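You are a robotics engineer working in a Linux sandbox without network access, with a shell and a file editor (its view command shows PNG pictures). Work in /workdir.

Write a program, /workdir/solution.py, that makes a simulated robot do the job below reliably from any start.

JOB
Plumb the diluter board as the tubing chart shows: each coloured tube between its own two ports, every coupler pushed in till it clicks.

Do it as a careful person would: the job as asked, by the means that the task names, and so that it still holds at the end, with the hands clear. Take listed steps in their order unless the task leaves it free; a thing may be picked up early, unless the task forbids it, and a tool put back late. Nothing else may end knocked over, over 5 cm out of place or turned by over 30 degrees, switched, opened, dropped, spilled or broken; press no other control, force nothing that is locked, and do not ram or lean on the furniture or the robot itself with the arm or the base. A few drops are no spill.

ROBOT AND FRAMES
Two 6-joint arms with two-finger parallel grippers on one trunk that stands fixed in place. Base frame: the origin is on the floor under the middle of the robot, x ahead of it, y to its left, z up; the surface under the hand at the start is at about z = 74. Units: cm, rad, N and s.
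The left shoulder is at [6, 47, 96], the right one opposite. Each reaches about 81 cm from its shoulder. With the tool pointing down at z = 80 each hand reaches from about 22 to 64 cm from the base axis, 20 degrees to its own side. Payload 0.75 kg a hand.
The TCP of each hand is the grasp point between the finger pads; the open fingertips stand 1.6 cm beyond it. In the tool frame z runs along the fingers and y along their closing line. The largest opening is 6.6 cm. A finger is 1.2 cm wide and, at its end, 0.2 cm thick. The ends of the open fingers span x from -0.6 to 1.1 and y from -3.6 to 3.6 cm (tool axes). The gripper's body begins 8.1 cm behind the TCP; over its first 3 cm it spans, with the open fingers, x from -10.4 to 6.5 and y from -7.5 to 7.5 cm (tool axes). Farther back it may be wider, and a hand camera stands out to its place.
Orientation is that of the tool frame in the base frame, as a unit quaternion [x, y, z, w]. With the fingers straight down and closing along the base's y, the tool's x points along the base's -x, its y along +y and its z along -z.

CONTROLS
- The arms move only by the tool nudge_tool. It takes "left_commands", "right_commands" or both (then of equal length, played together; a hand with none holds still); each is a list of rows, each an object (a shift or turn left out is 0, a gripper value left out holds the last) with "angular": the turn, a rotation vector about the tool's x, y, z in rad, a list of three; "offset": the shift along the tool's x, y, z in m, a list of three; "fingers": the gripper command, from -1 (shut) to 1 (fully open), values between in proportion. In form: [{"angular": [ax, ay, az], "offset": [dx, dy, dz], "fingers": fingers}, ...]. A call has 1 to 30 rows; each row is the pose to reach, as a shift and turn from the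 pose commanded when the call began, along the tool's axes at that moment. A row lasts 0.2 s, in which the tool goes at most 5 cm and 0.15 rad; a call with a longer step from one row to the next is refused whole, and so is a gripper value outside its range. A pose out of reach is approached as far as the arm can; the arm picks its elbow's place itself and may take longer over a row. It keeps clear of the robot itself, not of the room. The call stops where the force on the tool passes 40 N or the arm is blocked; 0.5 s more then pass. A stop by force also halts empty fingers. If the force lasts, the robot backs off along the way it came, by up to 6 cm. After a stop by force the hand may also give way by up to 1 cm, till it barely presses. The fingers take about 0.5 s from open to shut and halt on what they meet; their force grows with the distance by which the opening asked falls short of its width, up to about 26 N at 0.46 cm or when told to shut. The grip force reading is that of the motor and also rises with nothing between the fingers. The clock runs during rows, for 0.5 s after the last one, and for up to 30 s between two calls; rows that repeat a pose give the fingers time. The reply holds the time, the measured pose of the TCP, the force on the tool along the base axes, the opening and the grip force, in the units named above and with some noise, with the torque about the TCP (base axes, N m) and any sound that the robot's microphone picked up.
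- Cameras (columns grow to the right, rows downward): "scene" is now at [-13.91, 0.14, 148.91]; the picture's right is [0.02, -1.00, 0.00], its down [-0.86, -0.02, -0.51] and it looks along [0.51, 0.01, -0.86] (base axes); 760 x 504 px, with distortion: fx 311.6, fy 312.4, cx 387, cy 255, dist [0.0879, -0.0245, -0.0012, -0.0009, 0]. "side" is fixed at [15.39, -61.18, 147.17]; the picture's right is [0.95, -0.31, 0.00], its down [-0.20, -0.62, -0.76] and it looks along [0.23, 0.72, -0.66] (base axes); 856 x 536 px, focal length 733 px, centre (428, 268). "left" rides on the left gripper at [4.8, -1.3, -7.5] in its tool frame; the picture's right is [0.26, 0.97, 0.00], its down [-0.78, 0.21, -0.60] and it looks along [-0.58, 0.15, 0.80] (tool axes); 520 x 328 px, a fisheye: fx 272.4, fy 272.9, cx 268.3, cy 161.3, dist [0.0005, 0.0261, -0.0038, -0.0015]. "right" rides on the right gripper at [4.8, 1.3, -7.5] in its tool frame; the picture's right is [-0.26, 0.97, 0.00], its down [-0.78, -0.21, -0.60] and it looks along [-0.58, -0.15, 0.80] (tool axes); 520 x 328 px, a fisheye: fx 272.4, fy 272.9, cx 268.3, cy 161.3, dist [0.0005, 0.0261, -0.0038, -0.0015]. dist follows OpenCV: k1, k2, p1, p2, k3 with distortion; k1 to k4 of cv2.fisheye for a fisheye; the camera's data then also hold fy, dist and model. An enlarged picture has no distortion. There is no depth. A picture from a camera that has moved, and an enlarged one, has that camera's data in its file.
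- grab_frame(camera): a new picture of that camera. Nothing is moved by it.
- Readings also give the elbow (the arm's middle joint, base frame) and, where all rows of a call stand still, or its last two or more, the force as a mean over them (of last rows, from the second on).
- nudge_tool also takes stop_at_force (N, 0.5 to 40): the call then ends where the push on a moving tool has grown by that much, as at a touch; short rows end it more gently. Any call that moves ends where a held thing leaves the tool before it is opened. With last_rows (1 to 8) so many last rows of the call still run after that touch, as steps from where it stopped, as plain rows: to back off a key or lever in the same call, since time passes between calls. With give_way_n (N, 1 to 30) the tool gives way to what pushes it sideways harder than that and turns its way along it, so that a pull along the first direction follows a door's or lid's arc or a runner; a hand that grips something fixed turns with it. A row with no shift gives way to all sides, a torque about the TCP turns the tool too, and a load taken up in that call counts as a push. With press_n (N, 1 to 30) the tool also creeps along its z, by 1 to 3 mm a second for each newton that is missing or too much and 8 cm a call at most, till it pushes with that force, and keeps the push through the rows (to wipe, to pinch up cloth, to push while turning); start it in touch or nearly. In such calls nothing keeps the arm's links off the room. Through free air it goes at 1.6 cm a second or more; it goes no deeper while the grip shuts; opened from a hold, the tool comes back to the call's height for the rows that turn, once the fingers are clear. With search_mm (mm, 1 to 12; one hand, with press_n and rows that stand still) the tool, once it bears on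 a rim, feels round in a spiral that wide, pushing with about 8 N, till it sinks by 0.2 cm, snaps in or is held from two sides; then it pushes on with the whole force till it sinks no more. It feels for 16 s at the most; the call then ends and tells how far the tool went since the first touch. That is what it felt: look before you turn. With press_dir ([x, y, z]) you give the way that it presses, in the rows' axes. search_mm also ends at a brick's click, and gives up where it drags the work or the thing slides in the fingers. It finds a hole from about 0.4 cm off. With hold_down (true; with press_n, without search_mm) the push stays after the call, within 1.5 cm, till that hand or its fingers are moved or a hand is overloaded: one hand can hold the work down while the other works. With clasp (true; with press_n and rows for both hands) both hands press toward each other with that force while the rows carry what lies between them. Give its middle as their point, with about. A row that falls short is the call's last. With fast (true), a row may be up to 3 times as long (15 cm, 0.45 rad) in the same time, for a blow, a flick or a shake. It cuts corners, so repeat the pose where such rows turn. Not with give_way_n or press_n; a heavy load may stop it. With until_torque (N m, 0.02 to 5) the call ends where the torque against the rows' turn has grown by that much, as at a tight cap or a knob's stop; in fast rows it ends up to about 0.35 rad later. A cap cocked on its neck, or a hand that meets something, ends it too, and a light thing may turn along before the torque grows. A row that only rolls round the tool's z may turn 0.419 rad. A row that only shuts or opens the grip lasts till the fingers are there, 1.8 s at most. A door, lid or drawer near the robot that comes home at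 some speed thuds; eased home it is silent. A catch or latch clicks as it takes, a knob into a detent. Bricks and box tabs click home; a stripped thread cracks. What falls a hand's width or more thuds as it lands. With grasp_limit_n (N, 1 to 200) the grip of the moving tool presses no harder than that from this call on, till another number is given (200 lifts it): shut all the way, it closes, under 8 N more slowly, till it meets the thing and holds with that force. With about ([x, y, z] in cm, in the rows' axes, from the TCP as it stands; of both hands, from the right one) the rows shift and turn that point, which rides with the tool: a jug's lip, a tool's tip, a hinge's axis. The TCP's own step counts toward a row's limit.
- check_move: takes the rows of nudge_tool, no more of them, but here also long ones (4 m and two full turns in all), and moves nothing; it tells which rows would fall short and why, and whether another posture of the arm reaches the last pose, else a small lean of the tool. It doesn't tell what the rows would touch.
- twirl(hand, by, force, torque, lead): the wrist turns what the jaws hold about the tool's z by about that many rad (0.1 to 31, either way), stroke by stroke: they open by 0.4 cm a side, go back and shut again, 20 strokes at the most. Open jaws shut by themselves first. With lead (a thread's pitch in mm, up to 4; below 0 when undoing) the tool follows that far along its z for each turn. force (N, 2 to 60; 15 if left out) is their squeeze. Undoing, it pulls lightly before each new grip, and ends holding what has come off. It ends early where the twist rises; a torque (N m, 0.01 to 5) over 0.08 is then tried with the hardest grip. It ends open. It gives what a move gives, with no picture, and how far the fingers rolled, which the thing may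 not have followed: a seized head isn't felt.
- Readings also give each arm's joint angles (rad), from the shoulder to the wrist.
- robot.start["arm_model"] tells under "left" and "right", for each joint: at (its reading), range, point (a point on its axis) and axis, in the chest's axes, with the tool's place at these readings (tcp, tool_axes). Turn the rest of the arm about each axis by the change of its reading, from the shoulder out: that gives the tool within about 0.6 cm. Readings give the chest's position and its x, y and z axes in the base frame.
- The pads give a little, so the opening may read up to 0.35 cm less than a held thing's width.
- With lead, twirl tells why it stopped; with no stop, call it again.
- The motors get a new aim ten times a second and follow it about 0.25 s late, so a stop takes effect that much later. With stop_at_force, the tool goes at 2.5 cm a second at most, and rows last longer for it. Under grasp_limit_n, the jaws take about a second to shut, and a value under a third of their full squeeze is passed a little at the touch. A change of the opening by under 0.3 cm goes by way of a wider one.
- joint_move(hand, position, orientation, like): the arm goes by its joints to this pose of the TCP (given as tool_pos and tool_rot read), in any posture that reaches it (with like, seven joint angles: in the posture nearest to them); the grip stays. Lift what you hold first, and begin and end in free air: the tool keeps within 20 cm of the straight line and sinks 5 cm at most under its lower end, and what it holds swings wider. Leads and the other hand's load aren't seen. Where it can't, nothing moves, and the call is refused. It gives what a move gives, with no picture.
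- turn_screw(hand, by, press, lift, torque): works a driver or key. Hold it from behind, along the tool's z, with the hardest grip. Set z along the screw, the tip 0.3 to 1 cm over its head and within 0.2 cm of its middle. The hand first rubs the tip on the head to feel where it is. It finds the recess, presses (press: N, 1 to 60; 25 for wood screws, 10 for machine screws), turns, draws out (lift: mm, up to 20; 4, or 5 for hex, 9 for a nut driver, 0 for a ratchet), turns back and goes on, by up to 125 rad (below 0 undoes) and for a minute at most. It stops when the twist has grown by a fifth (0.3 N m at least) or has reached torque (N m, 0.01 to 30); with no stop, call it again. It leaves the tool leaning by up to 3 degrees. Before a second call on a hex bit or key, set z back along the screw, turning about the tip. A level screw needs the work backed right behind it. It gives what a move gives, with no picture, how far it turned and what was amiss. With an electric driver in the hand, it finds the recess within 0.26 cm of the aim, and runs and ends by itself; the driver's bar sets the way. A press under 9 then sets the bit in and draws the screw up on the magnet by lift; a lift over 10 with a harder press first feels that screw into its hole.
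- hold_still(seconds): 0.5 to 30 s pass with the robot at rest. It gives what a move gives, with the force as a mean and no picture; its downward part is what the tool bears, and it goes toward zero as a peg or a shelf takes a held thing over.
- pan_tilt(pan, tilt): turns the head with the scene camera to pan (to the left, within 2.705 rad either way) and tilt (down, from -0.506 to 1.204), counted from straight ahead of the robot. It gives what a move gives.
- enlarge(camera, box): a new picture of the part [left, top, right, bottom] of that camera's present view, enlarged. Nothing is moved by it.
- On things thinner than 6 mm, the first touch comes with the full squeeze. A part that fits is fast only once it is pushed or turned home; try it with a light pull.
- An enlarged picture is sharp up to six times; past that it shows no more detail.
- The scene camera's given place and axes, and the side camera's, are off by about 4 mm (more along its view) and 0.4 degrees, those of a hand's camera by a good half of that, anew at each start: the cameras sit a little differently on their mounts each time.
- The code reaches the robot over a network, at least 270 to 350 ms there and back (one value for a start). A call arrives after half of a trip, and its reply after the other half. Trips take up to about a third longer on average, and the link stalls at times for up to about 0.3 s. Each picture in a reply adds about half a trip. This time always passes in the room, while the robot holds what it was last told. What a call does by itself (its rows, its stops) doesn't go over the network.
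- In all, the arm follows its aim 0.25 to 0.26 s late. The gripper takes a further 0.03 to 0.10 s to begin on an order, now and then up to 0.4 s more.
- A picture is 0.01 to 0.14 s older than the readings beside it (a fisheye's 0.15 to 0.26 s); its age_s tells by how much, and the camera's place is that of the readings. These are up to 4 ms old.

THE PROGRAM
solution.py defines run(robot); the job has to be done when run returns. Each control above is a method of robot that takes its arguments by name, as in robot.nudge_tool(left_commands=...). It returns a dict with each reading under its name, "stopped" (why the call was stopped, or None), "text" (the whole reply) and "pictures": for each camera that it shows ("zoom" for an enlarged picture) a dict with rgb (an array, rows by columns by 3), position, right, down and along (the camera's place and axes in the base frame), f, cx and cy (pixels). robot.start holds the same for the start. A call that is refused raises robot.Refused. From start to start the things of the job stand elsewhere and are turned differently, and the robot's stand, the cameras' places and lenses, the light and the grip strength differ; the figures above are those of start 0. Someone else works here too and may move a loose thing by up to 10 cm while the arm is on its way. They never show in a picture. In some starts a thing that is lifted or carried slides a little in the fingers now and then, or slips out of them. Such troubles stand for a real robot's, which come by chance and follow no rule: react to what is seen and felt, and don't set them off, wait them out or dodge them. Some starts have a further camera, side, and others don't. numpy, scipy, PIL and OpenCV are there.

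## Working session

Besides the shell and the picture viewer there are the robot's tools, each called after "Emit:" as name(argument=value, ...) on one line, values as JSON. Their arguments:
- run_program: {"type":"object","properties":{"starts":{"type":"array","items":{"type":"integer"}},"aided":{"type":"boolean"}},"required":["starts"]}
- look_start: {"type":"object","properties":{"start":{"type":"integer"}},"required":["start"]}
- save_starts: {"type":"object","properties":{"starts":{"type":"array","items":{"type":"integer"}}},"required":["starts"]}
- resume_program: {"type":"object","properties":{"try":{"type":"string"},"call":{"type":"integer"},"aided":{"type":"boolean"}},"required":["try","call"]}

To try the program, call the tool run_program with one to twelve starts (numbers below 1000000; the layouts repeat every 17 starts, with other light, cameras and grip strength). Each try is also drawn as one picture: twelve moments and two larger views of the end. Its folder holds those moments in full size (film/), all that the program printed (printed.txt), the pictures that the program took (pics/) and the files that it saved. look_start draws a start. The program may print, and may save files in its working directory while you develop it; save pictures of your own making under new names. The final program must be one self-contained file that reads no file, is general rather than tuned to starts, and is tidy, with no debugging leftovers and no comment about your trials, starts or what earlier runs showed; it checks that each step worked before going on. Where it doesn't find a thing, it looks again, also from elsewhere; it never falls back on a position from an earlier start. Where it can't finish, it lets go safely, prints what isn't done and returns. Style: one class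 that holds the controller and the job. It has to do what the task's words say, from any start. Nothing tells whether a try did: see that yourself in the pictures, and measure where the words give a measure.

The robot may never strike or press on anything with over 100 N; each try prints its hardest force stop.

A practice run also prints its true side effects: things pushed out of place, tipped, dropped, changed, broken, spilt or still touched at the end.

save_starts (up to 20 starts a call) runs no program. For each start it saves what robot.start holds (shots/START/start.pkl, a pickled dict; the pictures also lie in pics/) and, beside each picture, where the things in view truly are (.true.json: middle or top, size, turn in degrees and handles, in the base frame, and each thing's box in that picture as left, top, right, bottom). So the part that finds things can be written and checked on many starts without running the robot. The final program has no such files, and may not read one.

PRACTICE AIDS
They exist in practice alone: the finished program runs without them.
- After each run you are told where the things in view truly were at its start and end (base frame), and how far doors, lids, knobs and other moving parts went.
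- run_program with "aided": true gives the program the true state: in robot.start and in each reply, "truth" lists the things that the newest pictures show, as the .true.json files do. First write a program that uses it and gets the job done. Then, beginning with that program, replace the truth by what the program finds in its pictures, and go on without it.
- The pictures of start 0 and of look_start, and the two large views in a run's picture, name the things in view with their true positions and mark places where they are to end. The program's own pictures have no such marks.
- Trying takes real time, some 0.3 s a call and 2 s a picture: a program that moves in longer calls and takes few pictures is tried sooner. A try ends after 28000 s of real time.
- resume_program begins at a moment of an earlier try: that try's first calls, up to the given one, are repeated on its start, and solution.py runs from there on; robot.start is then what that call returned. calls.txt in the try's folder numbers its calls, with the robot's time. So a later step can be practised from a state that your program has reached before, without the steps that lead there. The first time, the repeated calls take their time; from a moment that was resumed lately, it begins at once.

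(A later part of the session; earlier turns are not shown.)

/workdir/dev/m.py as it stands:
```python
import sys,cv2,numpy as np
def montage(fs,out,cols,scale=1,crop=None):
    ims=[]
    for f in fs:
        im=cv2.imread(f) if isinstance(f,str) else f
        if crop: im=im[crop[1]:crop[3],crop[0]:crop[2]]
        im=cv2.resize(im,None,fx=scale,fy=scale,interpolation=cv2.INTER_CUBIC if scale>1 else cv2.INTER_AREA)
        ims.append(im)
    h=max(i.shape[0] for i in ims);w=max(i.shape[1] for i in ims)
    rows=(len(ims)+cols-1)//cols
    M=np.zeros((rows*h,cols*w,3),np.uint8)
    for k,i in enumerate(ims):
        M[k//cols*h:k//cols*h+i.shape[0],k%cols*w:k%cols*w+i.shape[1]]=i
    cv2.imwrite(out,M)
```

```bash
cd /workdir; sed -n 420,840p src/d_job.py; cat dev/tail.py; cat dev/drop.py; cat dev/s.py dev/st.py dev/ed.py
```

```text
        found = []
        for angle, roll, aside in itertools.product(angles, rolls, asides):
            inward = turn(axis * roll) @ axes(axis, [1e-3, 0, -1])[:, 0]
            grasp = grasp_pose(centre - neck * axis, axis, inward, angle, aside)
            poses = [backed_off(grasp, back) for back in (0, 2, 4, 6)]
            cost = self.strain(hand, poses) + (40 if lying else 0.8) * roll ** 2 + neck + abs(aside)
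            if cost < np.inf:
                cost += self.crowding(hand, poses, PICK_OPENING, tubes)
            if cost < np.inf:
                found.append((cost + self.snagging(colour, grasp) + self.distrust(grasp), grasp))
        return sorted(found, key=lambda item: item[0])

    def pluggings(self, hand, colour, name, held, other_end):
        """The poses in which this hand can have the held coupler seated: (cost, pose)."""
        seat = self.port(name, SEATED_Z)
        tubes = np.concatenate([self.arches(colour),
                                arch((seat, -UP), other_end, self.length[colour])[5:]])
        for heading in np.radians(np.arange(-180, 180, 10)):
            final = posed(held, seat, -UP, level(heading))
            poses = [final, shifted(final, 2 * UP), shifted(final, (HOVER_Z - SEATED_Z) * UP),
                     shifted(final, UP - 4 * final[:3, 2])]
            cost = self.strain(hand, poses)
            if cost < np.inf:
                backward = abs(wrapped(heading_of(other_end[0] - seat) - heading))
                cost += self.crowding(hand, poses, PICK_OPENING, tubes)
                cost += 4 * ramp(backward, 1.4, np.pi) + self.distrust(final)
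            if cost < np.inf:
                yield cost, final

    def routes(self, colour, centre, other, name):
        """Ways for a coupler to go to a port: (cost, detour, how the other end will then be)."""
        anchor, hover = self.anchor(colour), self.port(name, HOVER_Z)
        if anchor is None:
            detours = [[carry(self.board, [front, np.clip(PORTS[name][1] + side, -30, 25), 80.5])]
                       for front in (-14, -22) for side in (-8, 0, 8)]
        else:
            radius = max(9.0, (distance(centre[:2], anchor[:2]) + distance(hover[:2], anchor[:2])) / 2)
            halfway = unit(unit((centre - anchor) * [1, 1, 0]) + unit((hover - anchor) * [1, 1, 0]))
            detours = [[(anchor + sign * radius * halfway) * [1, 1, 0] + HOVER_Z * UP]
                       for sign in (1, -1)]
        for detour in [[], *detours]:
            line = along_line([centre, *detour, hover], 30)
            cost = 0.03 * np.linalg.norm(np.diff(line, axis=0), axis=1).sum()
            if anchor is None:
                end = trailed(other, line, self.length[colour], STANDOFF)
                second = next(self.port(port) for port in self.chart[colour] if port != name)
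                swing = abs(wrapped(heading_of(end - hover) - heading_of(second - hover)))
                yield cost + self.stranding(end) + 1.5 * swing, detour, standing_at(end, hover)
            else:
                closest = np.linalg.norm((line - anchor)[:, :2], axis=1).min()
                cost += 6 * ramp(closest, min(9, distance(hover[:2], anchor[:2])), 2)
                yield cost, detour, (anchor, -UP)

    def deliveries(self, hand, colour, start, held, other):
        """The ways to bring a held coupler over an open port, as options for best_option."""
        centre = carry(start, held[0])
        for name in self.open_ports(colour):
            routes = sorted(self.routes(colour, centre, other, name), key=lambda route: route[0])[:3]
            for cost, final in self.pluggings(hand, colour, name, held, routes[0][2]):
                hover = self.port(name, HOVER_Z) - 1.8 * level(heading_of(final[:3, 2]))
                twist = 0.7 * tilt_and_yaw(start, final)[1] ** 2
                for route_cost, detour, end in routes:
                    yield {"cost": cost + twist + route_cost, "hand": hand, "start": start,
                           "held": held, "stops": [*detour, hover], "final": final,
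                           "port": name, "other end": end}

    def resting_places(self, colour, centre, other):
        """Places where a coupler could be put down: (cost of plugging from there, coupler)."""
        anchor, length = self.anchor(colour), self.length[colour]
        if anchor is None:
            layouts = []
            for x, y in itertools.product((-15, -19, -23), (-31, -25, -18, -13, -8, 8, 13, 18, 22)):
                place = carry(self.board, [x, y, TABLE_Z + BARREL])
                end = trailed(other, [centre, place], length, 1.0)
                x, y, _ = carry(inverse(self.board), end)
                risk = (0.35 * max(0, length - distance(place, other)) + 4 * ramp(x, -12, -8)
                        + 5 * ramp(x, -26, -31) + 10 * ramp(y, 23, 28) + 5 * ramp(y, -30, -38))
                layouts.append((risk, [(place, unit(place - end)), (end, unit(end - place))]))
        else:
            places = [anchor + STANDOFF * length * level(bearing)
                      for bearing in np.radians(np.arange(0, 360, 20))]
            layouts = [(self.stranding(place), [standing_at(place, anchor)]) for place in places]
        places = [(risk + self.plan_plugging(colour, couplers)["cost"], couplers[0])
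                  for risk, couplers in layouts if risk < 5]
        return sorted(places, key=lambda place: place[0])[:8]

    def set_downs(self, hand, colour, start, held, places):
        """The ways to put a held coupler down at these places, as options for best_option."""
        tubes = self.arches(colour)
        for cost, (centre, axis) in places:
            final = posed(held, centre + 0.4 * UP, axis, -UP)
            poses = [final, backed_off(final, 4)]
            cost += self.strain(hand, poses) + self.crowding(hand, poses, PICK_OPENING, tubes)
            cost += 0.03 * distance(centre, carry(start, held[0]))
            cost += 0.3 * tilt_and_yaw(start, final)[1] ** 2 + self.distrust(final)
            yield {"cost": cost + SHIFT_COST * (1 + 2 * self.shifts[colour]),
                   "hand": hand, "start": start, "held": held, "stops": [centre + 3.5 * UP],
                   "final": final, "port": None}

    def transport(self, option, tubes):
        """The best path that lifts the held coupler and takes it by the stops, and its cost."""
        hand, start, held = option["hand"], option["start"], option["held"]
        centre = carry(start, held[0])
        best = np.inf, None
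        for extra, timing in itertools.product((0, 3.5, 8, 12), TIMINGS):
            if best[0] < 0.6 * extra + 0.5:
                break
            lift = max(1.5, (81.0 if self.on_board(centre) else 78.5) + extra - centre[2])
            rise = straight(start, shifted(start, lift * UP), 1.5)
            path = rise + carrying(rise[-1], held[0], [stop + extra * UP for stop in option["stops"]],
                                   *tilt_and_yaw(start, option["final"]), timing)
            if extra:
                path += straight(path[-1], shifted(path[-1], -extra * UP), 1.5)
            cost = 0.6 * extra + self.strain(hand, path, slack=0.05)
            if cost < best[0]:
                cost += self.crowding(hand, path[len(rise) - 1::2], HELD_WIDTH, tubes, held)
            if cost < best[0]:
                best = cost, path
        return best

    def best_option(self, colour, options):
        """The cheapest option, with its path; its cost is infinite if none can be carried out."""
        best, tubes = {"cost": np.inf}, self.arches(colour)
        for option in sorted(options, key=lambda option: option["cost"])[:60]:
            if option["cost"] >= best["cost"] - 1.0:
                break
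            extra, path = self.transport(option, tubes)
            if option["cost"] + extra < best["cost"]:
                best = dict(option, cost=option["cost"] + extra, path=path)
        return best

    def other_end(self, colour, coupler, couplers):
        """The centre of the tube's other loose coupler, or a guess at it."""
        centre, axis = coupler
        others = [other for other, _ in couplers if distance(other, centre) > 5]
        return others[0] if others else centre - self.length[colour] * axis

    def plan_plugging(self, colour, couplers):
        """The best way to take one of these couplers and plug it in."""
        options = []
        for hand, coupler in itertools.product(SIDE, couplers):
            other = self.other_end(colour, coupler, couplers)
            for cost, grasp in self.grasps(hand, colour, coupler, [GRIP_ANGLE])[:4]:
                options += [dict(option, cost=option["cost"] + cost) for option in self.deliveries(
                    hand, colour, grasp, moved(inverse(grasp), coupler), other)]
        return self.best_option(colour, options)

    def plan_shifting(self, colour, couplers):
        """The best way to take one of these couplers to where it can be plugged in from."""
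        options = []
        for coupler in couplers:
            grasps = [(hand, *found) for hand, neck in itertools.product(SIDE, (0, NECK))
                      for found in self.grasps(hand, colour, coupler, SHIFT_ANGLES, neck)[:8]]
            places = grasps and self.resting_places(colour, coupler[0],
                                                    self.other_end(colour, coupler, couplers))
            places = [place for place in places if distance(place[1][0], coupler[0]) > 3]
            for hand, cost, grasp in grasps:
                options += [dict(option, cost=option["cost"] + cost) for option in self.set_downs(
                    hand, colour, grasp, moved(inverse(grasp), coupler), places)]
        return self.best_option(colour, options)

    def plan(self, colour, plugging=None):
        """The best next step for this tube: to plug a coupler in, or first to shift one."""
        plans = [plugging or self.plan_plugging(colour, self.loose[colour])]
        if plans[0]["cost"] > 7.5:
            plans.append(self.plan_shifting(colour, self.loose[colour]))
        return min(plans, key=lambda plan: plan["cost"])

    # ------------------------------------------------------------ handling a coupler

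    def find_coupler(self, hand, colour, coupler, reach, lean):
        """The coupler near this guess as the hand's camera shows it, or None."""
        for more in (0, 1):
            picture, hidden = self.hand_look(hand, coupler[0] - 0.3 * coupler[1], 2.9 + reach + more)
            centre, axis, match, on_edge = fit_coupler(picture, colour, *coupler, reach + more,
                                                       lean + 0.3 * more, hidden)
            if match > 0.25 and on_edge > 0.5 and match + on_edge > 1.05:
                return centre, axis
        return None

    def approach(self, colour, plan):
        """Bring a hand over the coupler, planning anew if it isn't as thought.

        Returns the plan and the coupler as the hand sees it, or None."""
        for lean in (0.25, 0.25, 0.45):
            if plan["cost"] == np.inf:
                return None
            hand, expected = plan["hand"], moved(plan["start"], plan["held"])
            self.park(next(other for other in SIDE if other != hand))
            seen = (self.travel(hand, backed_off(plan["start"], 6))
                    and self.find_coupler(hand, colour, expected, 2.5, 0.55))
            if not seen:
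                self.failures.append(plan["start"])
                self.phantoms[colour].append(expected[0])
                return None
            centre, axis = seen
            if distance(centre, expected[0]) < 2 and angle_between(axis, expected[1]) < lean:
                return plan, seen
            axis = axis if abs(axis[2]) > 0.2 else unit(axis * [1, 1, 0])
            z = max(floor_under(self.board, centre) + resting_height(axis), centre[2] - 1)
            self.loose[colour] = [(np.array([*centre[:2], z]), axis)] + [
                other for other in self.loose[colour] if distance(other[0], expected[0]) > 1]
            plan = self.plan(colour)
        return None

    def straddle(self, hand, colour, plan, coupler, beyond):
        """Set the open fingers round the coupler, taking it to be farther than it looks by beyond.

        Returns the coupler as last seen, or None."""
        held = plan["held"]
        for back in (2.2, 0, 0, 0):
            centre, axis = self.farther(hand, coupler, beyond)
            grasp = grasp_pose(centre - neck_of(held) * axis, axis,
                               axes(axis, plan["start"][:3, 2])[:, 0],
                               angle_between(held[1], UP), held[0][1])
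            onward = grasp[:3, 3] - backed_off(grasp, 1)[:3, 3]
            if self.miss(hand, grasp, onward) < 0.18:
                break
            if not self.ease(hand, backed_off(grasp, back), onward, 0.12 + 0.15 * back, PICK_OPENING):
                return coupler if self.miss(hand, grasp, onward) < 0.4 else None
            coupler = self.find_coupler(hand, colour, coupler, 0.5 + 0.2 * back, 0.2)
            if not coupler:
                break
        return coupler

    def farther(self, hand, coupler, beyond):
        eye = (self.tool(hand) @ self.mount[hand])[:3, 3]
        return coupler[0] + beyond * unit(coupler[0] - eye), coupler[1]

    def pick(self, hand, colour, plan, coupler):
        """Close the fingers on the coupler as the plan has it. True if they hold it.

        A dark coupler's shadow can make it look too near, so a second try reaches farther."""
        for beyond in (0, 1.0):
            coupler = self.straddle(hand, colour, plan, coupler, beyond)
            if not coupler:
                break
            self.grip(hand, 0)
            centre, axis = moved(inverse(self.tool(hand)), self.farther(hand, coupler, beyond))
            self.held = centre * [1, 0, 1], unit(axis * [1, 0, 1])
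            if self.holding(hand):
                return True
            self.grip(hand, PICK_OPENING)
        return False

    def holding(self, hand):
        return (0.15 if neck_of(self.held) > NECK - 1 else 0.95) < self.opening(hand) < 1.6

    def sight_port(self, hand, colour, port, reach):
        """Measure the held coupler and the port in one picture.

        Returns whether the coupler was seen in the fingers, and (port, its normal) or None."""
        tool = self.tool(hand)
        centre, axis = moved(tool, self.held)
        picture, hidden = self.hand_look(hand, [centre - 0.8 * axis, port], 1.6 + 0.7 * reach)
        for slip, lean in ((0.6, 0.25), (1.5, 0.7)):
            *seen, match, on_edge = fit_coupler(picture, colour, centre, axis, slip, lean, hidden,
                                                tool[:3, 1])
            if match > 0.25 and on_edge > 0.7:
                self.held = moved(inverse(tool), seen)
                break
        hidden = np.maximum(hidden, coupler_cover(picture, *moved(tool, self.held)))
        return self.holding(hand) and match + on_edge > 1.0, fit_port(picture, port, reach, hidden)
< truncated lines 264-355 >
...           self.failures.append(plan["final"])
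        self.shifts[colour] += 1

    def let_go(self, hand):
        self.grip(hand, PICK_OPENING)
        self.slide(hand, UP - 4 * self.tool(hand)[:3, 2])

    def advance(self, colour, plan):
        """Take a coupler of this colour, and plug it in or put it in a better place."""
        near = self.approach(colour, plan)
        if near is not None:
            plan, coupler = near
            hand, other = plan["hand"], self.other_end(colour, coupler, self.loose[colour])
            if not self.pick(hand, colour, plan, coupler):
                self.failures.append(plan["start"])
            elif not (plan["port"] and self.deliver(hand, colour, other)) and self.holding(hand):
                self.put_down(hand, colour, other)
            self.let_go(hand)
        for hand in SIDE:
            self.park(hand)

    # ------------------------------------------------------------ the whole job

    def plumb(self, tries, limit):
        """Plug the tubes in, those with the farthest ports first, up to limit tries for each."""
        rank = {colour: -sum(PORTS[name][0] for name in self.chart[colour]) for colour in COLOURS}
        while True:
            self.survey()
            left = [colour for colour in COLOURS if self.open_ports(colour) and tries[colour] < limit]
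            if not left:
                return
            due = ([colour for colour in left if self.anchor(colour) is not None]
                   or [colour for colour in left if rank[colour] == min(map(rank.get, left))])
            plans = {colour: self.plan_plugging(colour, self.loose[colour]) for colour in due}
            colour = min(due, key=lambda colour: plans[colour]["cost"])
            tries[colour] += 1
            plan = self.plan(colour, plans[colour])
            if plan["cost"] == np.inf:
                plan = self.search(colour)
                tries[colour] += 2 * (plan["cost"] == np.inf)
            self.advance(colour, plan)

    def run(self):
        for hand in SIDE:
            self.park(hand)
        if not self.find_board_and_chart():
            print("Nothing done: the board or its chart wasn't found.")
            return
        for hand in SIDE:
            self.calibrate(hand)
            self.park(hand)
        tries = dict.fromkeys(COLOURS, 0)
        for limit in TRIES_PER_TUBE:
            self.plumb(tries, limit)
        missing = [name for name in PORTS if name not in self.seated]
        print("Not plugged in: " + ", ".join(missing) if missing else "All ten couplers clicked home.")


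def run(robot):
    Plumber(robot).run()


# ================================================================ DEV TAIL
import os, pickle, time, traceback
np.set_printoptions(precision=2, suppress=True, linewidth=220)
os.makedirs('dbg', exist_ok=True)
_TR = open('trace.txt', 'w'); _S = {'depth': 0, 'P': None, 'n': 0, 'pic': 0}
def note(*a):
    P = _S['P']; t = P.readings['t'] if P is not None and hasattr(P, 'readings') else 0
    print('%6.1f #%-3d' % (t, _S['n']), '  ' * _S['depth'] + ' '.join(fmt(x) for x in a), file=_TR, flush=True)
def fmt(x):
    if isinstance(x, np.ndarray):
        if x.shape == (4, 4): return '<%s z%s>' % (fmt(x[:3, 3]), fmt(x[:3, 2]))
        if x.size > 12: return 'arr%s' % (x.shape,)
        return '[' + ' '.join('%.2f' % v for v in x.ravel()) + ']'
    if isinstance(x, (float, np.floating)): return '%.2f' % x
    if isinstance(x, dict) and 'cost' in x:
        if x['cost'] == np.inf: return 'NOPLAN'
        B = lambda p: '%.0f,%.0f' % tuple(carry(inverse(_S['P'].board), carry(p, x['held'][0]))[:2])
        return 'PLAN %.1f %s a%.0f %s>%s h%.0f' % (x['cost'], x['hand'][0], np.degrees(angle_between(x['held'][1], UP)), B(x['start']), x['port'] or B(x['final']), np.degrees(heading_of(x['final'][:3, 2])))
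    if isinstance(x, dict): return 'pic%d' % x['id'] if 'id' in x else '{' + ', '.join('%s:%s' % (k, fmt(v)) for k, v in x.items()) + '}'
    if isinstance(x, (list, tuple)): return '[%d items]' % len(x) if len(x) > 7 else '(' + ', '.join(fmt(v) for v in x) + ')'
    return str(x)
def _bgr(p): return np.ascontiguousarray((np.clip(p['rgb'] / max(0.3, np.percentile(p['rgb'], 99)), 0, 1) ** 0.85 * 255).astype(np.uint8)[..., ::-1])
def _dots(im, p, P, c=(255, 0, 255), r=1.3):
    for u in project(p, np.reshape(P, (-1, 3))): cv2.circle(im, tuple(np.round(np.clip(u, -9999, 9999) * 16).astype(int)), int(r * 16), c, -1, cv2.LINE_AA, 4)
def _draw(p, P, c=(255, 0, 255), text=''):
    im = p.setdefault('im', None)
    if im is None: im = p['im'] = _bgr(p); p['ln'] = 0; cv2.putText(im, str(p['id']), (4, im.shape[0] - 8), 0, 0.9, (0, 255, 255), 2)
    _dots(im, p, P, c); p['ln'] += 1
    cv2.putText(im, text, (4, 22 * p['ln']), 0, 0.7, c, 2)
    cv2.imwrite('dbg/%03d.jpg' % p['id'], im)
_develop = develop
def develop(shot, place, cast=None):
    p = _develop(shot, place, cast); _S['pic'] += 1; p['id'] = _S['pic']
    P = _S['P']
    pickle.dump(({k: shot[k] for k in ('f', 'cx', 'cy')}, cv2.imencode('.png', shot['rgb'])[1], place, p['cast'], P.readings.get('truth'),
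                 {k: v for k, v in P.readings.items() if k not in ('pictures', 'truth', 'arm_model')}, dict(P.drift), P.board), open('dbg/%03d.pkl' % p['id'], 'wb'))
    _draw(p, np.zeros((0, 3)))
    return p
def _keep(name, p, a, r):
    with open('dbg/fits.pkl', 'ab') as f: pickle.dump((name, p['id'], [cv2.imencode('.png', (x * 255).astype(np.uint8))[1] if isinstance(x, np.ndarray) and x.size > 9999 else x for x in a], r), f)
_fc, _fp, _ff = fit_coupler, fit_port, fit_fingers
def fit_coupler(p, *a):
    r = _fc(p, *a); note('fit_coupler', p, a[0], 'at', r[0], 'd', r[0] - a[1], 'ax', r[1], 'deg', np.degrees(angle_between(r[1], a[2])), 'm', r[2], r[3])
    _draw(p, silhouette(p['eye'], r[0], r[1], True)[0], text='c %.2f %.2f' % r[2:4]); _keep('coupler', p, a, r); return r
def fit_port(p, *a):
    r = _fp(p, *a); _keep('port', p, a, r)
    if r is None: note('fit_port', p, 'NONE'); _draw(p, a[0] + circle(0.1, 8), (0, 0, 255), 'no port'); return r
    note('fit_port', p, 'd', r[0] - a[0], 'n', r[1])
    _draw(p, r[0] + circle(RING_RADIUS, 24) @ axes(r[1], [1, 0, 0]).T, (0, 255, 0), 'p'); return r
def fit_fingers(p, tool, opening):
    r = _ff(p, tool, opening); note('fit_fingers', p, r)
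    back = np.linspace(0, 1.6, 8)
    _draw(p, carry(tool, np.concatenate([finger_points(opening, s, back, *e) for s in (1, -1) for e in ((1, 1), (-1, 0))]) + r[0]), (255, 255, 0), 'f %.2f' % r[1]); _keep('fingers', p, (tool, opening), r); return r
def _trace(name, args=True):
    f = getattr(Plumber, name, None)
    if f is None: return
    def g(self, *a, **k):
        _S['P'] = self; note('>', name, *(a if args else a[:1]), *([k] if k else [])); _S['depth'] += 1; t0 = time.process_time()
        try: r = f(self, *a, **k)
        finally: _S['depth'] -= 1
        note('<', name, r, '(%.1fs cpu)' % (time.process_time() - t0)); return r
    setattr(Plumber, name, g)
for _n in ('find_board_and_chart calibrate approach pick search find_port line_up plug push_home let_go advance put_down deliver').split(): _trace(_n)
_call = Plumber.call
def call(self, control, **k):
    _S['P'] = self
    with open('states.pkl', 'ab') as f: pickle.dump((_S['n'], {a: ({x: y for x, y in b.items() if x not in ('pictures', 'truth', 'arm_model')} if a == 'readings' else b) for a, b in self.__dict__.items() if a not in ('robot', 'lenses', 'scene_look', 'overview')}), f)
    r = _call(self, control, **k); _S['n'] += 1
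    with open('calls.pkl', 'ab') as f: pickle.dump((control, k, {a: b for a, b in r.items() if a != 'pictures'}), f)
    if not os.path.exists('lenses.pkl'): pickle.dump(self.lenses, open('lenses.pkl', 'wb'))
    extra = [l for l in r['text'].split('\n') if any(w in l for w in ('heard', 'reach', 'short', 'felt', 'sank', 'touch', 'left the', 'slid', 'search', 'spiral'))]
    if r.get('stopped') or extra: note('!!', control, r.get('stopped'), ' | '.join(extra)[:400])
    return r
Plumber.call = call
_drive = Plumber.drive
def drive(self, hand, targets, opening=None, loads=0):
    r = _drive(self, hand, targets, opening, loads); g = shifted(tool_at(hand, targets[-1]), -self.drift[hand]); t = self.tool(hand)
    note('push' if np.ndim(loads) else 'drive', hand[0], len(targets), 'to', g[:3, 3], 'err', t[:3, 3] - g[:3, 3], 'dq', ((self.joints(hand, t) - targets[-1]) * 1e3).round().astype(int).tolist(), 'w', self.opening(hand), 'F', np.array(self.readings[hand + '_contact_force']).round().astype(int).tolist(), '' if r else 'STOPPED')
    return r
Plumber.drive = drive
_sp = Plumber.sight_port
def sight_port(self, hand, colour, port, reach):
    ok, r = _sp(self, hand, colour, port, reach); t = self.tool(hand); c, x = self.held
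    s = 'held %s a%.1f y%.1f' % (fmt(c), np.degrees(np.arctan2(x[0], x[2])), np.degrees(x[1]))
    if r: F = axes(r[1], t[:3, 2]); s = 'tip-port(fwd,left,up) %s tilt %s ' % (fmt((self.tip(hand) - r[0]) @ F), fmt(np.degrees((t[:3, :3] @ x) @ F)[:2])) + s
    note('SIGHT', s, '' if ok else 'LOST'); return ok, r
Plumber.sight_port = sight_port
_grip = Plumber.grip
def grip(self, hand, opening, **k):
    r = _grip(self, hand, opening, **k); note('grip', hand[0], opening, '->', self.opening(hand), self.readings[hand + '_finger_force']); return r
Plumber.grip = grip
_survey = Plumber.survey
def survey(self, *a, **k):
    looks = []; sl = self.scene_look
    self.scene_look = lambda *b: looks.append(sl(*b)) or looks[-1]
    before = dict(self.seated)
    try: r = _survey(self, *a, **k)
    finally: del self.scene_look
    if before != self.seated: note('!! UNSEATED', str(set(before) - set(self.seated)))
    T = self.readings.get('truth') or []
    for col, cs in self.loose.items():
        for c in cs:
            _draw(looks[-1], silhouette(looks[-1]['eye'], *c, True)[0])
            ts = [np.array(t['centre']) - c[0] for t in T if t['name'] == col + ' coupler']
            note('  seen', col, looks[-1], c[0], c[1], 'true-seen', min(ts, key=np.linalg.norm) if ts else None)
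    return r
Plumber.survey = survey
def run(robot):
    if 'RESUME' in globals():
        d = '/workdir/runs/%s/' % RESUME[0]; P = Plumber.__new__(Plumber); P.robot = robot; _S['n'] = RESUME[1]
        if os.path.exists(d + 'states.pkl'):
            P.lenses = pickle.load(open(d + 'lenses.pkl', 'rb')); f = open(d + 'states.pkl', 'rb')
            while True:
                n, st = pickle.load(f)
                if n == RESUME[1]: break
            P.__dict__.update(st); P.readings.update(robot.start)
        else:
            P.readings = dict(robot.start); P.lenses = {}; P.drift = {h: np.zeros(3) for h in SIDE}; P.lead = {h: np.zeros(6) for h in SIDE}; P.seated = {}
    else: P = Plumber(robot)
    _S['P'] = P
    try: (DEV_RUN(P) if 'DEV_RUN' in globals() else P.run())
    except Exception:
        note(traceback.format_exc()); print(traceback.format_exc()[-600:])
    note('END seated', P.seated); print('t=%.0f calls=%d pics=%d' % (P.readings['t'], _S['n'], _S['pic']))

# ---- dev: simulated drops
_D = {'rng': None, 'in': False, 'done': {}}
_deliver0, _follow0 = Plumber.deliver, Plumber.follow
def deliver(self, hand, colour, other):
    if _D['rng'] is None: _D['rng'] = np.random.default_rng(int(abs(self.board[0, 3] * 1e4)) + SEED)
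    key = (colour, len(self.open_ports(colour)))
    _D['in'] = key not in _D['done'] and _D['rng'].random() < PDROP
    _D['done'][key] = 1
    try: return _deliver0(self, hand, colour, other)
    finally: _D['in'] = False
def follow(self, hand, path, opening=None):
    if _D['in']:
        _D['in'] = False
        k = max(2, int(len(path) * min(1, _D['rng'].uniform(0.25, 1.15))))
        _follow0(self, hand, path[:k])
        note('!! DROP at', '%.0f,%.0f,%.0f' % tuple(carry(inverse(self.board), carry(self.tool(hand), self.held[0]))), '%d/%d' % (k, len(path)))
        self.grip(hand, 3.0); self.call('hold_still', seconds=1.0)
        self.held = (self.held[0] * 0 + FINGER_CORNER, self.held[1])
        return False
    return _follow0(self, hand, path, opening)
Plumber.deliver, Plumber.follow = deliver, follow
SEED, PDROP = 1, 0.35
import sys,re,glob
# compact trace:  s.py run [from to [regex]]
runs=[r.split('/')[-1] for p in sys.argv[1].split(',') for r in sorted(glob.glob('/workdir/runs/'+p+('_*' if '_' not in p else '')),key=lambda r:int(r.split('start')[1]))]
for run in runs:
  print('=====',run)
  a=float(sys.argv[2]) if len(sys.argv)>2 else None; b=float(sys.argv[3]) if len(sys.argv)>3 else 1e9
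  line=''
  for l in open('/workdir/runs/%s/trace.txt'%run):
    m=re.match(r'\s*([\d.]+) #(\d+)\s+(.*)',l)
    if not m: print(l.rstrip()[:200]); continue
    t=float(m[1]); s=re.sub(r'; the commanded pose is now the measured one|nudge_tool |\(\d+\.\ds cpu\)','',m[3]); s=re.sub(r'\s+',' ',s)
    if a is not None:
        if a<=t<=b and (len(sys.argv)<5 or re.search(sys.argv[4],s)): print(m[1],'#'+m[2],s[:190])
        continue
    if s.startswith('> advance'):
        if line: print(line)
        line='%.0f #%s %s:'%(t,m[2],s[10:].replace('PLAN ','').strip())
    elif s.startswith('< approach None'): line+=' NOT-SEEN'
    elif s.startswith('< pick False'): line+=' PICK-FAIL'
    elif s.startswith('> search'): line+=' SEARCH'
    elif s.startswith('< find_port None'): line+=' NO-PORT'
    elif s.endswith('LOST'): line+=' lost'
    elif s.startswith('> line_up'): line+=' L'
    elif s.startswith('< line_up None'): line+='(none)'
    elif s.startswith('> push_home'): line+=' H'
    elif s.startswith('< push_home False'): line+='(fail)'
    elif s.startswith('> put_down'): line+=' putdown'
    elif s.startswith('< deliver False'): line+=' DELIVER-FAIL'
    elif s.startswith('!!'): line+=' ['+s[3:].replace('None ','').replace('heard: ','')[:70]+']'
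    elif s.startswith('< calibrate False'): print(s)
    elif s.startswith('END'): print(line); line=''; print(m[1],'END',s.count(':'),'seated')
    elif s.startswith('Trace'): print(line); line=''; print(s)
exec(open('/workdir/dev/env.py').read())
def state(run,n):
    d='/workdir/runs/%s/'%run; P=Plumber.__new__(Plumber); f=open(d+'states.pkl','rb')
    while True:
        k,st=pickle.load(f)
        if k==n: break
    P.lenses=pickle.load(open(d+'lenses.pkl','rb'))
    class R: start=dict(st['readings'],pictures=P.lenses)
    P.__init__(R()); P.__dict__.update(st); return P
def B(P,p): return carry(inverse(P.board),p)
def show(P,o):
    if o['cost']==np.inf: return 'NOPLAN'
    b=lambda p:'%.0f,%.0f'%tuple(B(P,carry(p,o['held'][0]))[:2])
    return '%.1f %s a%.0f %s>%s h%.0f'%(o['cost'],o['hand'][0],np.degrees(angle_between(o['held'][1],UP)),b(o['start']),o['port'] or b(o['final']),np.degrees(heading_of(o['final'][:3,2])))
def sub(f,a,b):
    s=open(f).read(); assert s.count(a)==1,(f,s.count(a),a); open(f,'w').write(s.replace(a,b))
G,V,C,J=['/workdir/src/%s.py'%n for n in('a_geom','b_vision','c_plan','d_job')]
```

```bash
cd /workdir; sed -n 676,780p src/d_job.py; python dev/s.py 020_start6; python dev/s.py 020_start10;  python dev/s.py 020_start4; cat dev/vv.py dev/q1.py dev/q2.py
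```

```text
            *seen, match, on_edge = fit_coupler(picture, colour, centre, axis, slip, lean, hidden,
                                                tool[:3, 1])
            if match > 0.25 and on_edge > 0.7:
                self.held = moved(inverse(tool), seen)
                break
        hidden = np.maximum(hidden, coupler_cover(picture, *moved(tool, self.held)))
        return self.holding(hand) and match + on_edge > 1.0, fit_port(picture, port, reach, hidden)

    def tip(self, hand):
        return carry(self.tool(hand), self.held[0] + TIP * self.held[1])

    def find_port(self, hand, colour, name):
        """Find the port from above, from a few places if need be: (port, its normal), or None."""
        frame = axes(UP, self.tool(hand)[:3, 2])
        for step in ((-1.5, 0, 0), (0, 1.2, 0.3), (-0.5, -2.4, 0), None):
            in_hand, port = self.sight_port(hand, colour, self.port(name), 3.0)
            if in_hand and port:
                return port
            if not (step and self.holding(hand) and self.slide(hand, frame @ step)):
                return None

    def line_up(self, hand, colour, name, port, normal):
        """Bring the stem just over the port's hole and square to it: (port, its normal), or None."""
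        misses = 0
        for height in (1.2, 0.6, 0.6, 0.6, 0.6, 0.6):
            tool = self.tool(hand)
            rotation = turn(swing_onto(tool[:3, :3] @ self.held[1], -normal)) @ tool[:3, :3]
            goal = pose_of(port - rotation @ (self.held[0] + TIP * self.held[1]), rotation)
            final = posed(self.held, self.port(name, SEATED_Z), -UP, rotation[:, 2])
            if (misses > 1 or self.crowding(hand, [final], HELD_WIDTH, []) == np.inf
                    or not self.ease(hand, shifted(goal, height * normal), -normal,
                                     0.06 if height < 1 else 0.25)):
                return None
            in_hand, seen = self.sight_port(hand, colour, port, 0.6 + misses)
            if not (in_hand and seen):
                misses += 1
                continue
            port, normal = seen
            above = self.tip(hand) - port
            if (above @ normal < 0.9 and np.linalg.norm(np.cross(above, normal)) < 0.08
                    and angle_between(self.tool(hand)[:3, :3] @ self.held[1], -normal) < 0.04):
                break
        return seen if in_hand else None

    def push_home(self, hand, port, normal):
        """Push the stem, now in the hole, home until it clicks, rocking it if need be."""
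        round_about = np.tile(circle(1, 8), (2, 1))
        for force, rock in ((16, 0), (18, 6), (23, 9)):
            left = 1.2 + (self.tip(hand) - port) @ normal
            forces = [-normal * force * share for share in (0.3, 0.6, 1, 1)]
            if rock:
                forces += [*(rock * round_about - force * normal), -force * normal]
            if self.clicked or not self.push(hand, -normal * np.clip(left, 0, 0.9), forces):
                return

    def plug(self, hand, colour, name):
        """Set the held coupler, now near its port, into the hole and push it home."""
        self.clicked = False
        seen, veer = self.find_port(hand, colour, name), np.zeros(3)
        for _ in range(5):
            seen = seen and self.line_up(hand, colour, name, *seen)
            if not seen:
                return False
            port, normal = seen
            self.push(hand, -normal * ((self.tip(hand) - port) @ normal + 0.5) - veer, [-2 * normal] * 2)
            in_hand, seen_now = self.sight_port(hand, colour, port, 0.5)
            port, _ = seen_now or seen
            veer += np.clip(0.4 * np.cross(normal, np.cross(self.tip(hand) - port, normal)), -0.15, 0.15)
            if in_hand and (port - self.tip(hand)) @ normal > 0.25:
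                self.push_home(hand, port, normal)
            if self.clicked:
                self.seated[name] = colour
                self.push(hand, np.zeros(3), [np.zeros(3)])
                return True
            self.push(hand, 0.3 * normal, [6 * normal] * 2)
            self.slide(hand, normal * max(0, 1.0 - (self.tip(hand) - port) @ normal))
            in_hand, seen_now = self.sight_port(hand, colour, port, 0.8)
            seen = in_hand and (seen_now or seen)
        return False

    def deliver(self, hand, colour, other):
        """Carry the held coupler to a port and plug it in. Returns the option that was tried."""
        plan = self.best_option(colour, self.deliveries(hand, colour, self.tool(hand), self.held, other))
        if plan["cost"] < np.inf:
            if self.follow(hand, plan["path"]) and self.plug(hand, colour, plan["port"]):
                self.loose[colour], self.shifts[colour] = [plan["other end"]], 0
                return True
            self.failures.append(plan["final"])
        return False

    def put_down(self, hand, colour, other):
        """Put the held coupler where it can well be taken again, or else on the table below."""
        start = self.tool(hand)
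        places = self.resting_places(colour, carry(start, self.held[0]), other)
        places = [(min(cost, 40), coupler) for cost, coupler in places]
        plan = self.best_option(colour, self.set_downs(hand, colour, start, self.held, places))
        if plan["cost"] < np.inf:
            self.follow(hand, plan["path"] + straight(plan["path"][-1], plan["final"], 0.7))
            self.failures.append(plan["final"])
        self.shifts[colour] += 1

    def let_go(self, hand):
        self.grip(hand, PICK_OPENING)
        self.slide(hand, UP - 4 * self.tool(hand)[:3, 2])

===== 020_start6
45 #19 blue 3.3 l a52 -25,11>splitter A h-90: L H [snap]
102 #45 blue 1.1 l a52 -12,5>filter in h10: [DROP at -2,6,81 19/27] DELIVER-FAIL
141 #61 blue 7.3 l a52 -7,-1>filter in h10: L H [snap]
210 #94 green 4.7 l a52 -18,23>valve in h-90: [DROP at -20,11,79 9/26] DELIVER-FAIL
243 #109 green 7.3 l a52 -20,12>valve in h-90: L L H [snap]
334 #156 green 3.4 r a52 -10,-22>filter out h80: L H [snap]
411 #195 black 8.8 r a90 -28,-26>-15,-31 h-71: [right hand out of reach, approached as far as the arm can: row 3 (row ] [right hand out of reach, approached as far as the arm can: row 4 (row ] putdown
474 #216 black 4.5 r a52 -14,-31>mixer A h80: L H [snap]
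563 #259 black 0.9 l a52 -19,-2>capillary out h-10: L H [snap]
618 #284 red 7.8 l a52 -14,-18>capillary in h40: L H [snap] SEARCH
750 #336 red NOPLAN: NOT-SEEN SEARCH
796 #353 red NOPLAN: NOT-SEEN
796 #354 yellow 9.8 r a115 -12,-2>-15,-31 h86: putdown
863 #378 yellow 3.2 r a52 -15,-30>mixer B h100: [DROP at -3,-21,83 26/26] DELIVER-FAIL
901 #394 yellow 19.5 r a115 0,-25>-19,-31 h70: L L H [snap]
995 #437 yellow 1.6 l a52 -11,-3>valve out h-20: L H [snap] SEARCH
1098 #482 red NOPLAN: NOT-SEEN SEARCH
1144 #499 red NOPLAN: NOT-SEEN SEARCH
1190 #517 red NOPLAN: NOT-SEEN
1189.8 END 9 seated
===== 020_start10
47 #19 blue 4.5 l a52 -23,16>splitter A h-80: L H [snap]
125 #55 blue 3.9 l a52 -11,4>filter in h-0: L H [snap]
196 #90 green 6.5 l a52 -14,23>valve in h-80: [DROP at -5,-2,83 48/48] DELIVER-FAIL
241 #107 green 31.9 l a115 -1,5>-19,22 h-69: [left hand out of reach, approached as far as the arm can: row 5 (row 5] putdown
294 #127 green 13.3 l a52 -17,22>valve in h-20: PICK-FAIL
327 #136 green 15.8 l a52 -17,22>valve in h-20: PICK-FAIL
360 #145 green 18.3 l a52 -17,22>valve in h-20: PICK-FAIL [left hand out of reach, approached as far as the arm can: row 4 (row 4]
400 #158 green 20.0 l a52 -17,22>valve in h-20: [stopped in row 6 (left hand): the force on the tool passed its limit a] PICK-FAIL [left hand out of reach, approached as far as the arm can: row 3 (row 3]
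437 #170 black 2.1 r a52 -28,-22>mixer A h70: L H [snap]
492 #194 black 1.3 l a52 -18,-0>capillary out h-80: [DROP at -6,2,83 41/41] DELIVER-FAIL
564 #223 black 2.6 l a52 -10,7>capillary out h-80: putdown
622 #248 black 0.9 l a52 -14,1>capillary out h-10: NOT-SEEN
646 #255 black 0.9 l a52 -14,1>capillary out h-10: NOT-SEEN
696 #268 black 0.9 l a52 -14,1>capillary out h-10: L H [snap]
762 #299 yellow 5.9 r a90 -12,-11>-19,-31 h-102: putdown
842 #317 yellow 3.5 r a52 -18,-31>mixer B h90: L H [snap]
896 #341 yellow 1.9 r a52 -9,-3>valve out h-10: L H [snap]
950 #368 red 8.6 l a90 -15,4>-23,22 h101: putdown
1014 #390 red 2.2 l a52 -22,23>splitter B h-90: L H [snap]
1090 #427 red 1.6 l a52 -9,3>capillary in h10: L H [snap]
1144 #455 green 14.9 r a52 -11,-17>valve in h10: L H [snap]
1216 #482 green 39.0 l a52 -9,13>-22,-4 h-0: NOT-SEEN
1331 #497 green 38.3 l a52 -9,13>-22,-4 h-0: NOT-SEEN
1442 #512 green 38.6 l a52 -9,13>-22,-4 h-0: NOT-SEEN
1556 #529 green 38.6 l a52 -9,13>-22,-4 h-0: NOT-SEEN
1672 #546 green 38.6 l a52 -9,13>-22,-4 h-0: NOT-SEEN
1782 #564 green 39.0 l a52 -9,13>-22,-4 h-0: NOT-SEEN
1886 #579 green 39.0 l a52 -9,13>-22,-4 h-0: NOT-SEEN
1996 #594 green 38.5 l a52 -9,13>-22,-4 h-0: NOT-SEEN
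2106 #609 green 38.7 l a52 -9,13>-22,-4 h-0: NOT-SEEN
2214.2 END 9 seated
===== 020_start4
44 #19 blue 9.7 l a70 -24,10>-23,22 h93: putdown
94 #32 blue 2.7 l a52 -22,22>splitter A h-80: L H [snap]
166 #65 blue 2.7 l a52 -12,4>filter in h10: L H [snap]
254 #110 green 7.8 l a52 -24,18>valve in h-90: putdown
344 #136 green 5.5 r a52 -23,-26>valve in h90: L H [snap]
410 #167 green 8.9 l a52 -10,11>-21,2 h-20: putdown
453 #183 green 14.0 l a52 -10,14>-22,-4 h-0: putdown
496 #199 green 14.3 l a52 -10,14>filter out h-70: L H [snap]
560 #228 black 7.5 r a90 -28,-21>-15,-31 h-74: putdown
614 #246 black 1.9 r a52 -15,-31>mixer A h80: [DROP at -2,-24,81 36/49] DELIVER-FAIL
656 #263 black 14.3 r a52 -21,2>capillary out h10: L H [snap]
745 #305 black 4.9 r a52 -1,-25>mixer A h50: NOT-SEEN
775 #314 black 5.1 r a52 -0,-25>mixer A h50: L L H [snap]
852 #354 red 4.9 l a90 -16,6>-23,22 h105: putdown
907 #369 red 1.9 l a52 -18,22>splitter B h-100: L L L H [snap] [UNSEATED {'splitter B'}]
1024 #431 yellow 7.4 r a115 -12,-5>-19,-31 h78: putdown
1083 #447 yellow 2.8 r a52 -18,-30>mixer B h100: L H [snap]
1170 #489 yellow 0.8 r a52 -9,-3>valve out h-20: L H [snap]
1238 #524 red 10.8 l a90 -2,13>-23,22 h110: NOT-SEEN
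1269 #530 red 6.5 l a52 -5,12>-23,22 h108: putdown
1343 #546 red 9.2 l a52 -5,12>splitter B h0: putdown [stopped in row 9 (left hand): the force on the tool passed its limit a]
1431 #572 red 16.8 l a52 -5,12>-23,22 h113: putdown [stopped in row 12 (left hand): the force on the tool passed its limit ]
1533 #599 red 21.8 l a52 -5,12>-23,22 h113: putdown [stopped in row 12 (left hand): the force on the tool passed its limit ]
1638 #630 red 26.8 l a52 -5,12>-23,22 h112: putdown [pop]
1747 #665 red 5.2 l a52 -22,21>splitter B h-100: L H [snap]
1817 #698 red 0.7 l a52 -23,17>capillary in h10: [DROP at -11,13,82 27/36] DELIVER-FAIL
1862 #716 red 1.6 l a52 -21,19>capillary in h-10: L H [snap]
1920.2 END 10 seated
import sys; sys.path.insert(0,'/workdir/dev')
from m import montage
import cv2
# vv.py cols size run:ids run:ids ...
cols=int(sys.argv[1]); size=int(sys.argv[2]); ims=[]
for a in sys.argv[3:]:
    run,spec=a.split(':'); ids=[]
    for p in spec.split(','):
        a,*b=p.split('-'); ids+=range(int(a),int((b or [a])[0])+1)
    for i in ids:
        im=cv2.imread('/workdir/runs/%s/dbg/%03d.jpg'%(run,i))
        if im is not None:
            im=cv2.resize(im,None,fx=size/max(im.shape),fy=size/max(im.shape),interpolation=cv2.INTER_AREA)
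            cv2.putText(im,run[-2:],(im.shape[1]-30,14),0,0.5,(0,255,255),1); ims.append(im)
montage(ims,'/workdir/view/a.png',cols)
exec(open('/workdir/dev/st.py').read())
P=state(sys.argv[1],int(sys.argv[2])); col=sys.argv[3]
print('drift',P.drift,'len',P.length, 'board',P.board[:2,3],heading_of(P.board[:3,0]))
for c in P.loose[col]:
    print('coupler',B(P,c[0]),c[1])
    for hand in SIDE:
        for cost,g in P.grasps(hand,col,c,SHIFT_ANGLES)[:3]:
            poses=[backed_off(g,b) for b in (0,2,4,6)]
            print('  ',hand,'a%.0f'%np.degrees(angle_between(g[:3,2],c[1])),'%.1f'%cost,'strain %.1f'%P.strain(hand,poses),'crowd0 %.1f'%P.crowding(hand,poses,PICK_OPENING,[]),'crowd %.1f'%P.crowding(hand,poses,PICK_OPENING,P.arches(col)),'snag %.1f'%P.snagging(col,g),
              {o:'%.1f'%gripper_tree(PICK_OPENING).query(carry(inverse(g),p))[0].min() for o,p in P.lying.items() if len(p)})
print(show(P,P.plan_plugging(col,P.loose[col]))); print(show(P,P.plan_shifting(col,P.loose[col])))
exec(open('/workdir/dev/fits.py').read()); exec(open('/workdir/dev/st.py').read())
run,n,i,col=sys.argv[1],int(sys.argv[2]),int(sys.argv[3]),sys.argv[4]
P=state(run,n); p=pic(run,i)
for (c,a),m in P.spot(p,col): print(B(P,c),c,a,round(m,2),project(p,c))
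print([t['centre'] for t in p['truth'] if t['name']==col+' coupler'])
like=likeness(p,col,distance(at_height(p,np.array(p['shade'].shape[::-1])/2,76),p['eye']))
im=(np.clip(p['rgb'],0,1)*255).astype(np.uint8)[...,::-1]
cv2.imwrite('/workdir/view/a.png',cv2.resize(np.vstack([im,np.repeat((like*255).astype(np.uint8)[...,None],3,2)]),None,fx=1.6,fy=1.6,interpolation=cv2.INTER_CUBIC))
```

```bash
cd /workdir; ls runs/020_start6 runs/020_start6/film; python dev/s.py 020_start6 616 760 'advance|seen|PLAN|deliver|let_go|fit_coupler.*red|SIGHT' | cut -c1-200 | head -40
```

```text
runs/020_start6:
calls.pkl
calls.txt
dbg
film
film.png
lenses.pkl
pics
printed.txt
solution.py
states.pkl
trace.txt

runs/020_start6/film:
00_0s.png
01_37s.png
02_82s.png
03_120s.png
04_184s.png
05_266s.png
06_371s.png
07_528s.png
08_744s.png
09_871s.png
10_1021s.png
11_1191s.png
===== 020_start6
617.6 #283 < advance None 
617.6 #284 seen red pic85 [36.23 -11.93 74.74] [0.01 -1.00 -0.00] true-seen [0.37 -0.07 -0.04]
617.6 #284 seen red pic85 [36.59 13.02 74.74] [0.09 1.00 -0.00] true-seen [0.21 -0.02 -0.04]
617.6 #284 seen yellow pic85 [38.17 3.81 74.74] [-0.04 -1.00 -0.00] true-seen [0.23 -0.11 -0.04]
617.6 #284 seen yellow pic85 [39.31 28.80 74.74] [0.10 1.00 -0.00] true-seen [0.19 -0.10 -0.04]
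617.6 #284 > advance red PLAN 7.8 l a52 -14,-18>capillary in h40
617.6 #284 > approach red PLAN 7.8 l a52 -14,-18>capillary in h40
641.4 #288 fit_coupler pic86 red at [36.23 -11.77 73.91] d [0.00 0.17 -0.83] ax [-0.01 -1.00 -0.09] deg 5.14 m 1.00 0.96
641.4 #288 < approach (PLAN 7.8 l a52 -14,-18>capillary in h40, ([36.23 -11.77 73.91], [-0.01 -1.00 -0.09])) 
641.4 #288 > pick left red PLAN 7.8 l a52 -14,-18>capillary in h40 ([36.23 -11.77 73.91], [-0.01 -1.00 -0.09])
645.7 #290 fit_coupler pic87 red at [36.47 -11.63 73.97] d [0.24 0.13 0.06] ax [-0.02 -0.99 -0.11] deg 1.63 m 1.00 0.89
652.8 #294 fit_coupler pic88 red at [36.56 -11.62 74.09] d [0.09 0.01 0.12] ax [-0.01 -1.00 -0.00] deg 6.47 m 1.00 0.96
655.8 #296 fit_coupler pic89 red at [36.48 -11.77 74.17] d [-0.08 -0.14 0.08] ax [-0.01 -1.00 0.01] deg 0.70 m 1.00 0.93
660.7 #299 fit_coupler pic90 red at [36.49 -11.82 74.14] d [0.01 -0.06 -0.03] ax [-0.01 -1.00 0.01] deg 0.09 m 1.00 0.91
662.8 #300 > deliver left red [36.59 13.02 74.74]
671.3 #303 fit_coupler pic91 red at [44.95 16.98 82.47] d [0.09 0.09 -0.10] ax [-0.00 -0.01 -1.00] deg 0.36 m 0.84 0.82
671.3 #303 SIGHT tip-port(fwd,left,up) [-2.47 -0.20 2.04] tilt [-0.70 -1.42] held [0.53 0.01 2.05] a52.2 y-0.3 
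674.7 #305 fit_coupler pic92 red at [46.71 18.46 81.59] d [-0.02 -0.02 0.01] ax [-0.02 0.00 -1.00] deg 0.87 m 0.84 0.90
674.7 #305 SIGHT tip-port(fwd,left,up) [-0.21 -0.03 1.16] tilt [-0.98 -0.32] held [0.55 0.01 2.02] a53.0 y-0.5 
679.4 #308 fit_coupler pic93 red at [46.72 18.47 81.07] d [-0.07 -0.08 0.04] ax [-0.00 0.02 -1.00] deg 0.65 m 0.82 0.88
679.4 #308 SIGHT tip-port(fwd,left,up) [-0.12 -0.04 0.65] tilt [0.37 -0.22] held [0.58 -0.00 1.91] a52.4 y-0.5 
684.1 #311 fit_coupler pic94 red at [46.82 18.60 81.16] d [-0.00 0.00 0.00] ax [-0.00 0.02 -1.00] deg 0.12 m 0.82 0.90
684.1 #311 SIGHT tip-port(fwd,left,up) [0.03 0.00 0.73] tilt [0.23 -0.01] held [0.57 0.00 1.91] a52.4 y-0.4 
687.4 #313 fit_coupler pic95 red at [46.96 18.70 79.86] d [0.06 0.07 -0.04] ax [-0.00 0.02 -1.00] deg 0.06 m 0.84 0.72
687.4 #313 SIGHT tip-port(fwd,left,up) [0.19 0.02 -0.57] tilt [0.34 -0.07] held [0.54 0.02 2.01] a52.4 y-0.4 
691.9 #315 < deliver True 
691.9 #315 > let_go left
695.6 #317 < let_go None 
704.4 #319 < advance None 
704.4 #320 seen yellow pic96 [38.26 3.92 74.74] [0.01 -1.00 -0.00] true-seen [0.14 -0.22 -0.04]
704.4 #320 seen yellow pic96 [39.31 28.80 74.74] [0.10 1.00 -0.00] true-seen [0.19 -0.10 -0.04]
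750.3 #336 < search NOPLAN 
750.3 #336 > advance red NOPLAN
750.3 #336 > approach red NOPLAN
750.3 #336 < advance None 
750.3 #337 seen yellow pic103 [38.17 3.81 74.74] [-0.03 -1.00 -0.00] true-seen [0.23 -0.11 -0.04]
750.3 #337 seen yellow pic103 [39.32 28.81 74.74] [0.10 1.00 -0.00] true-seen [0.18 -0.11 -0.04]
```

View /workdir/runs/020_start6/film/08_744s.png

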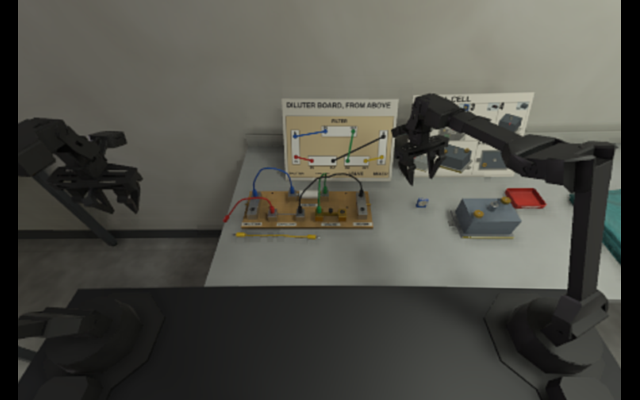

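```bash
cd /workdir; python dev/vv.py 2 760 020_start6:85,96,97,98
```

```text
(no output)
```

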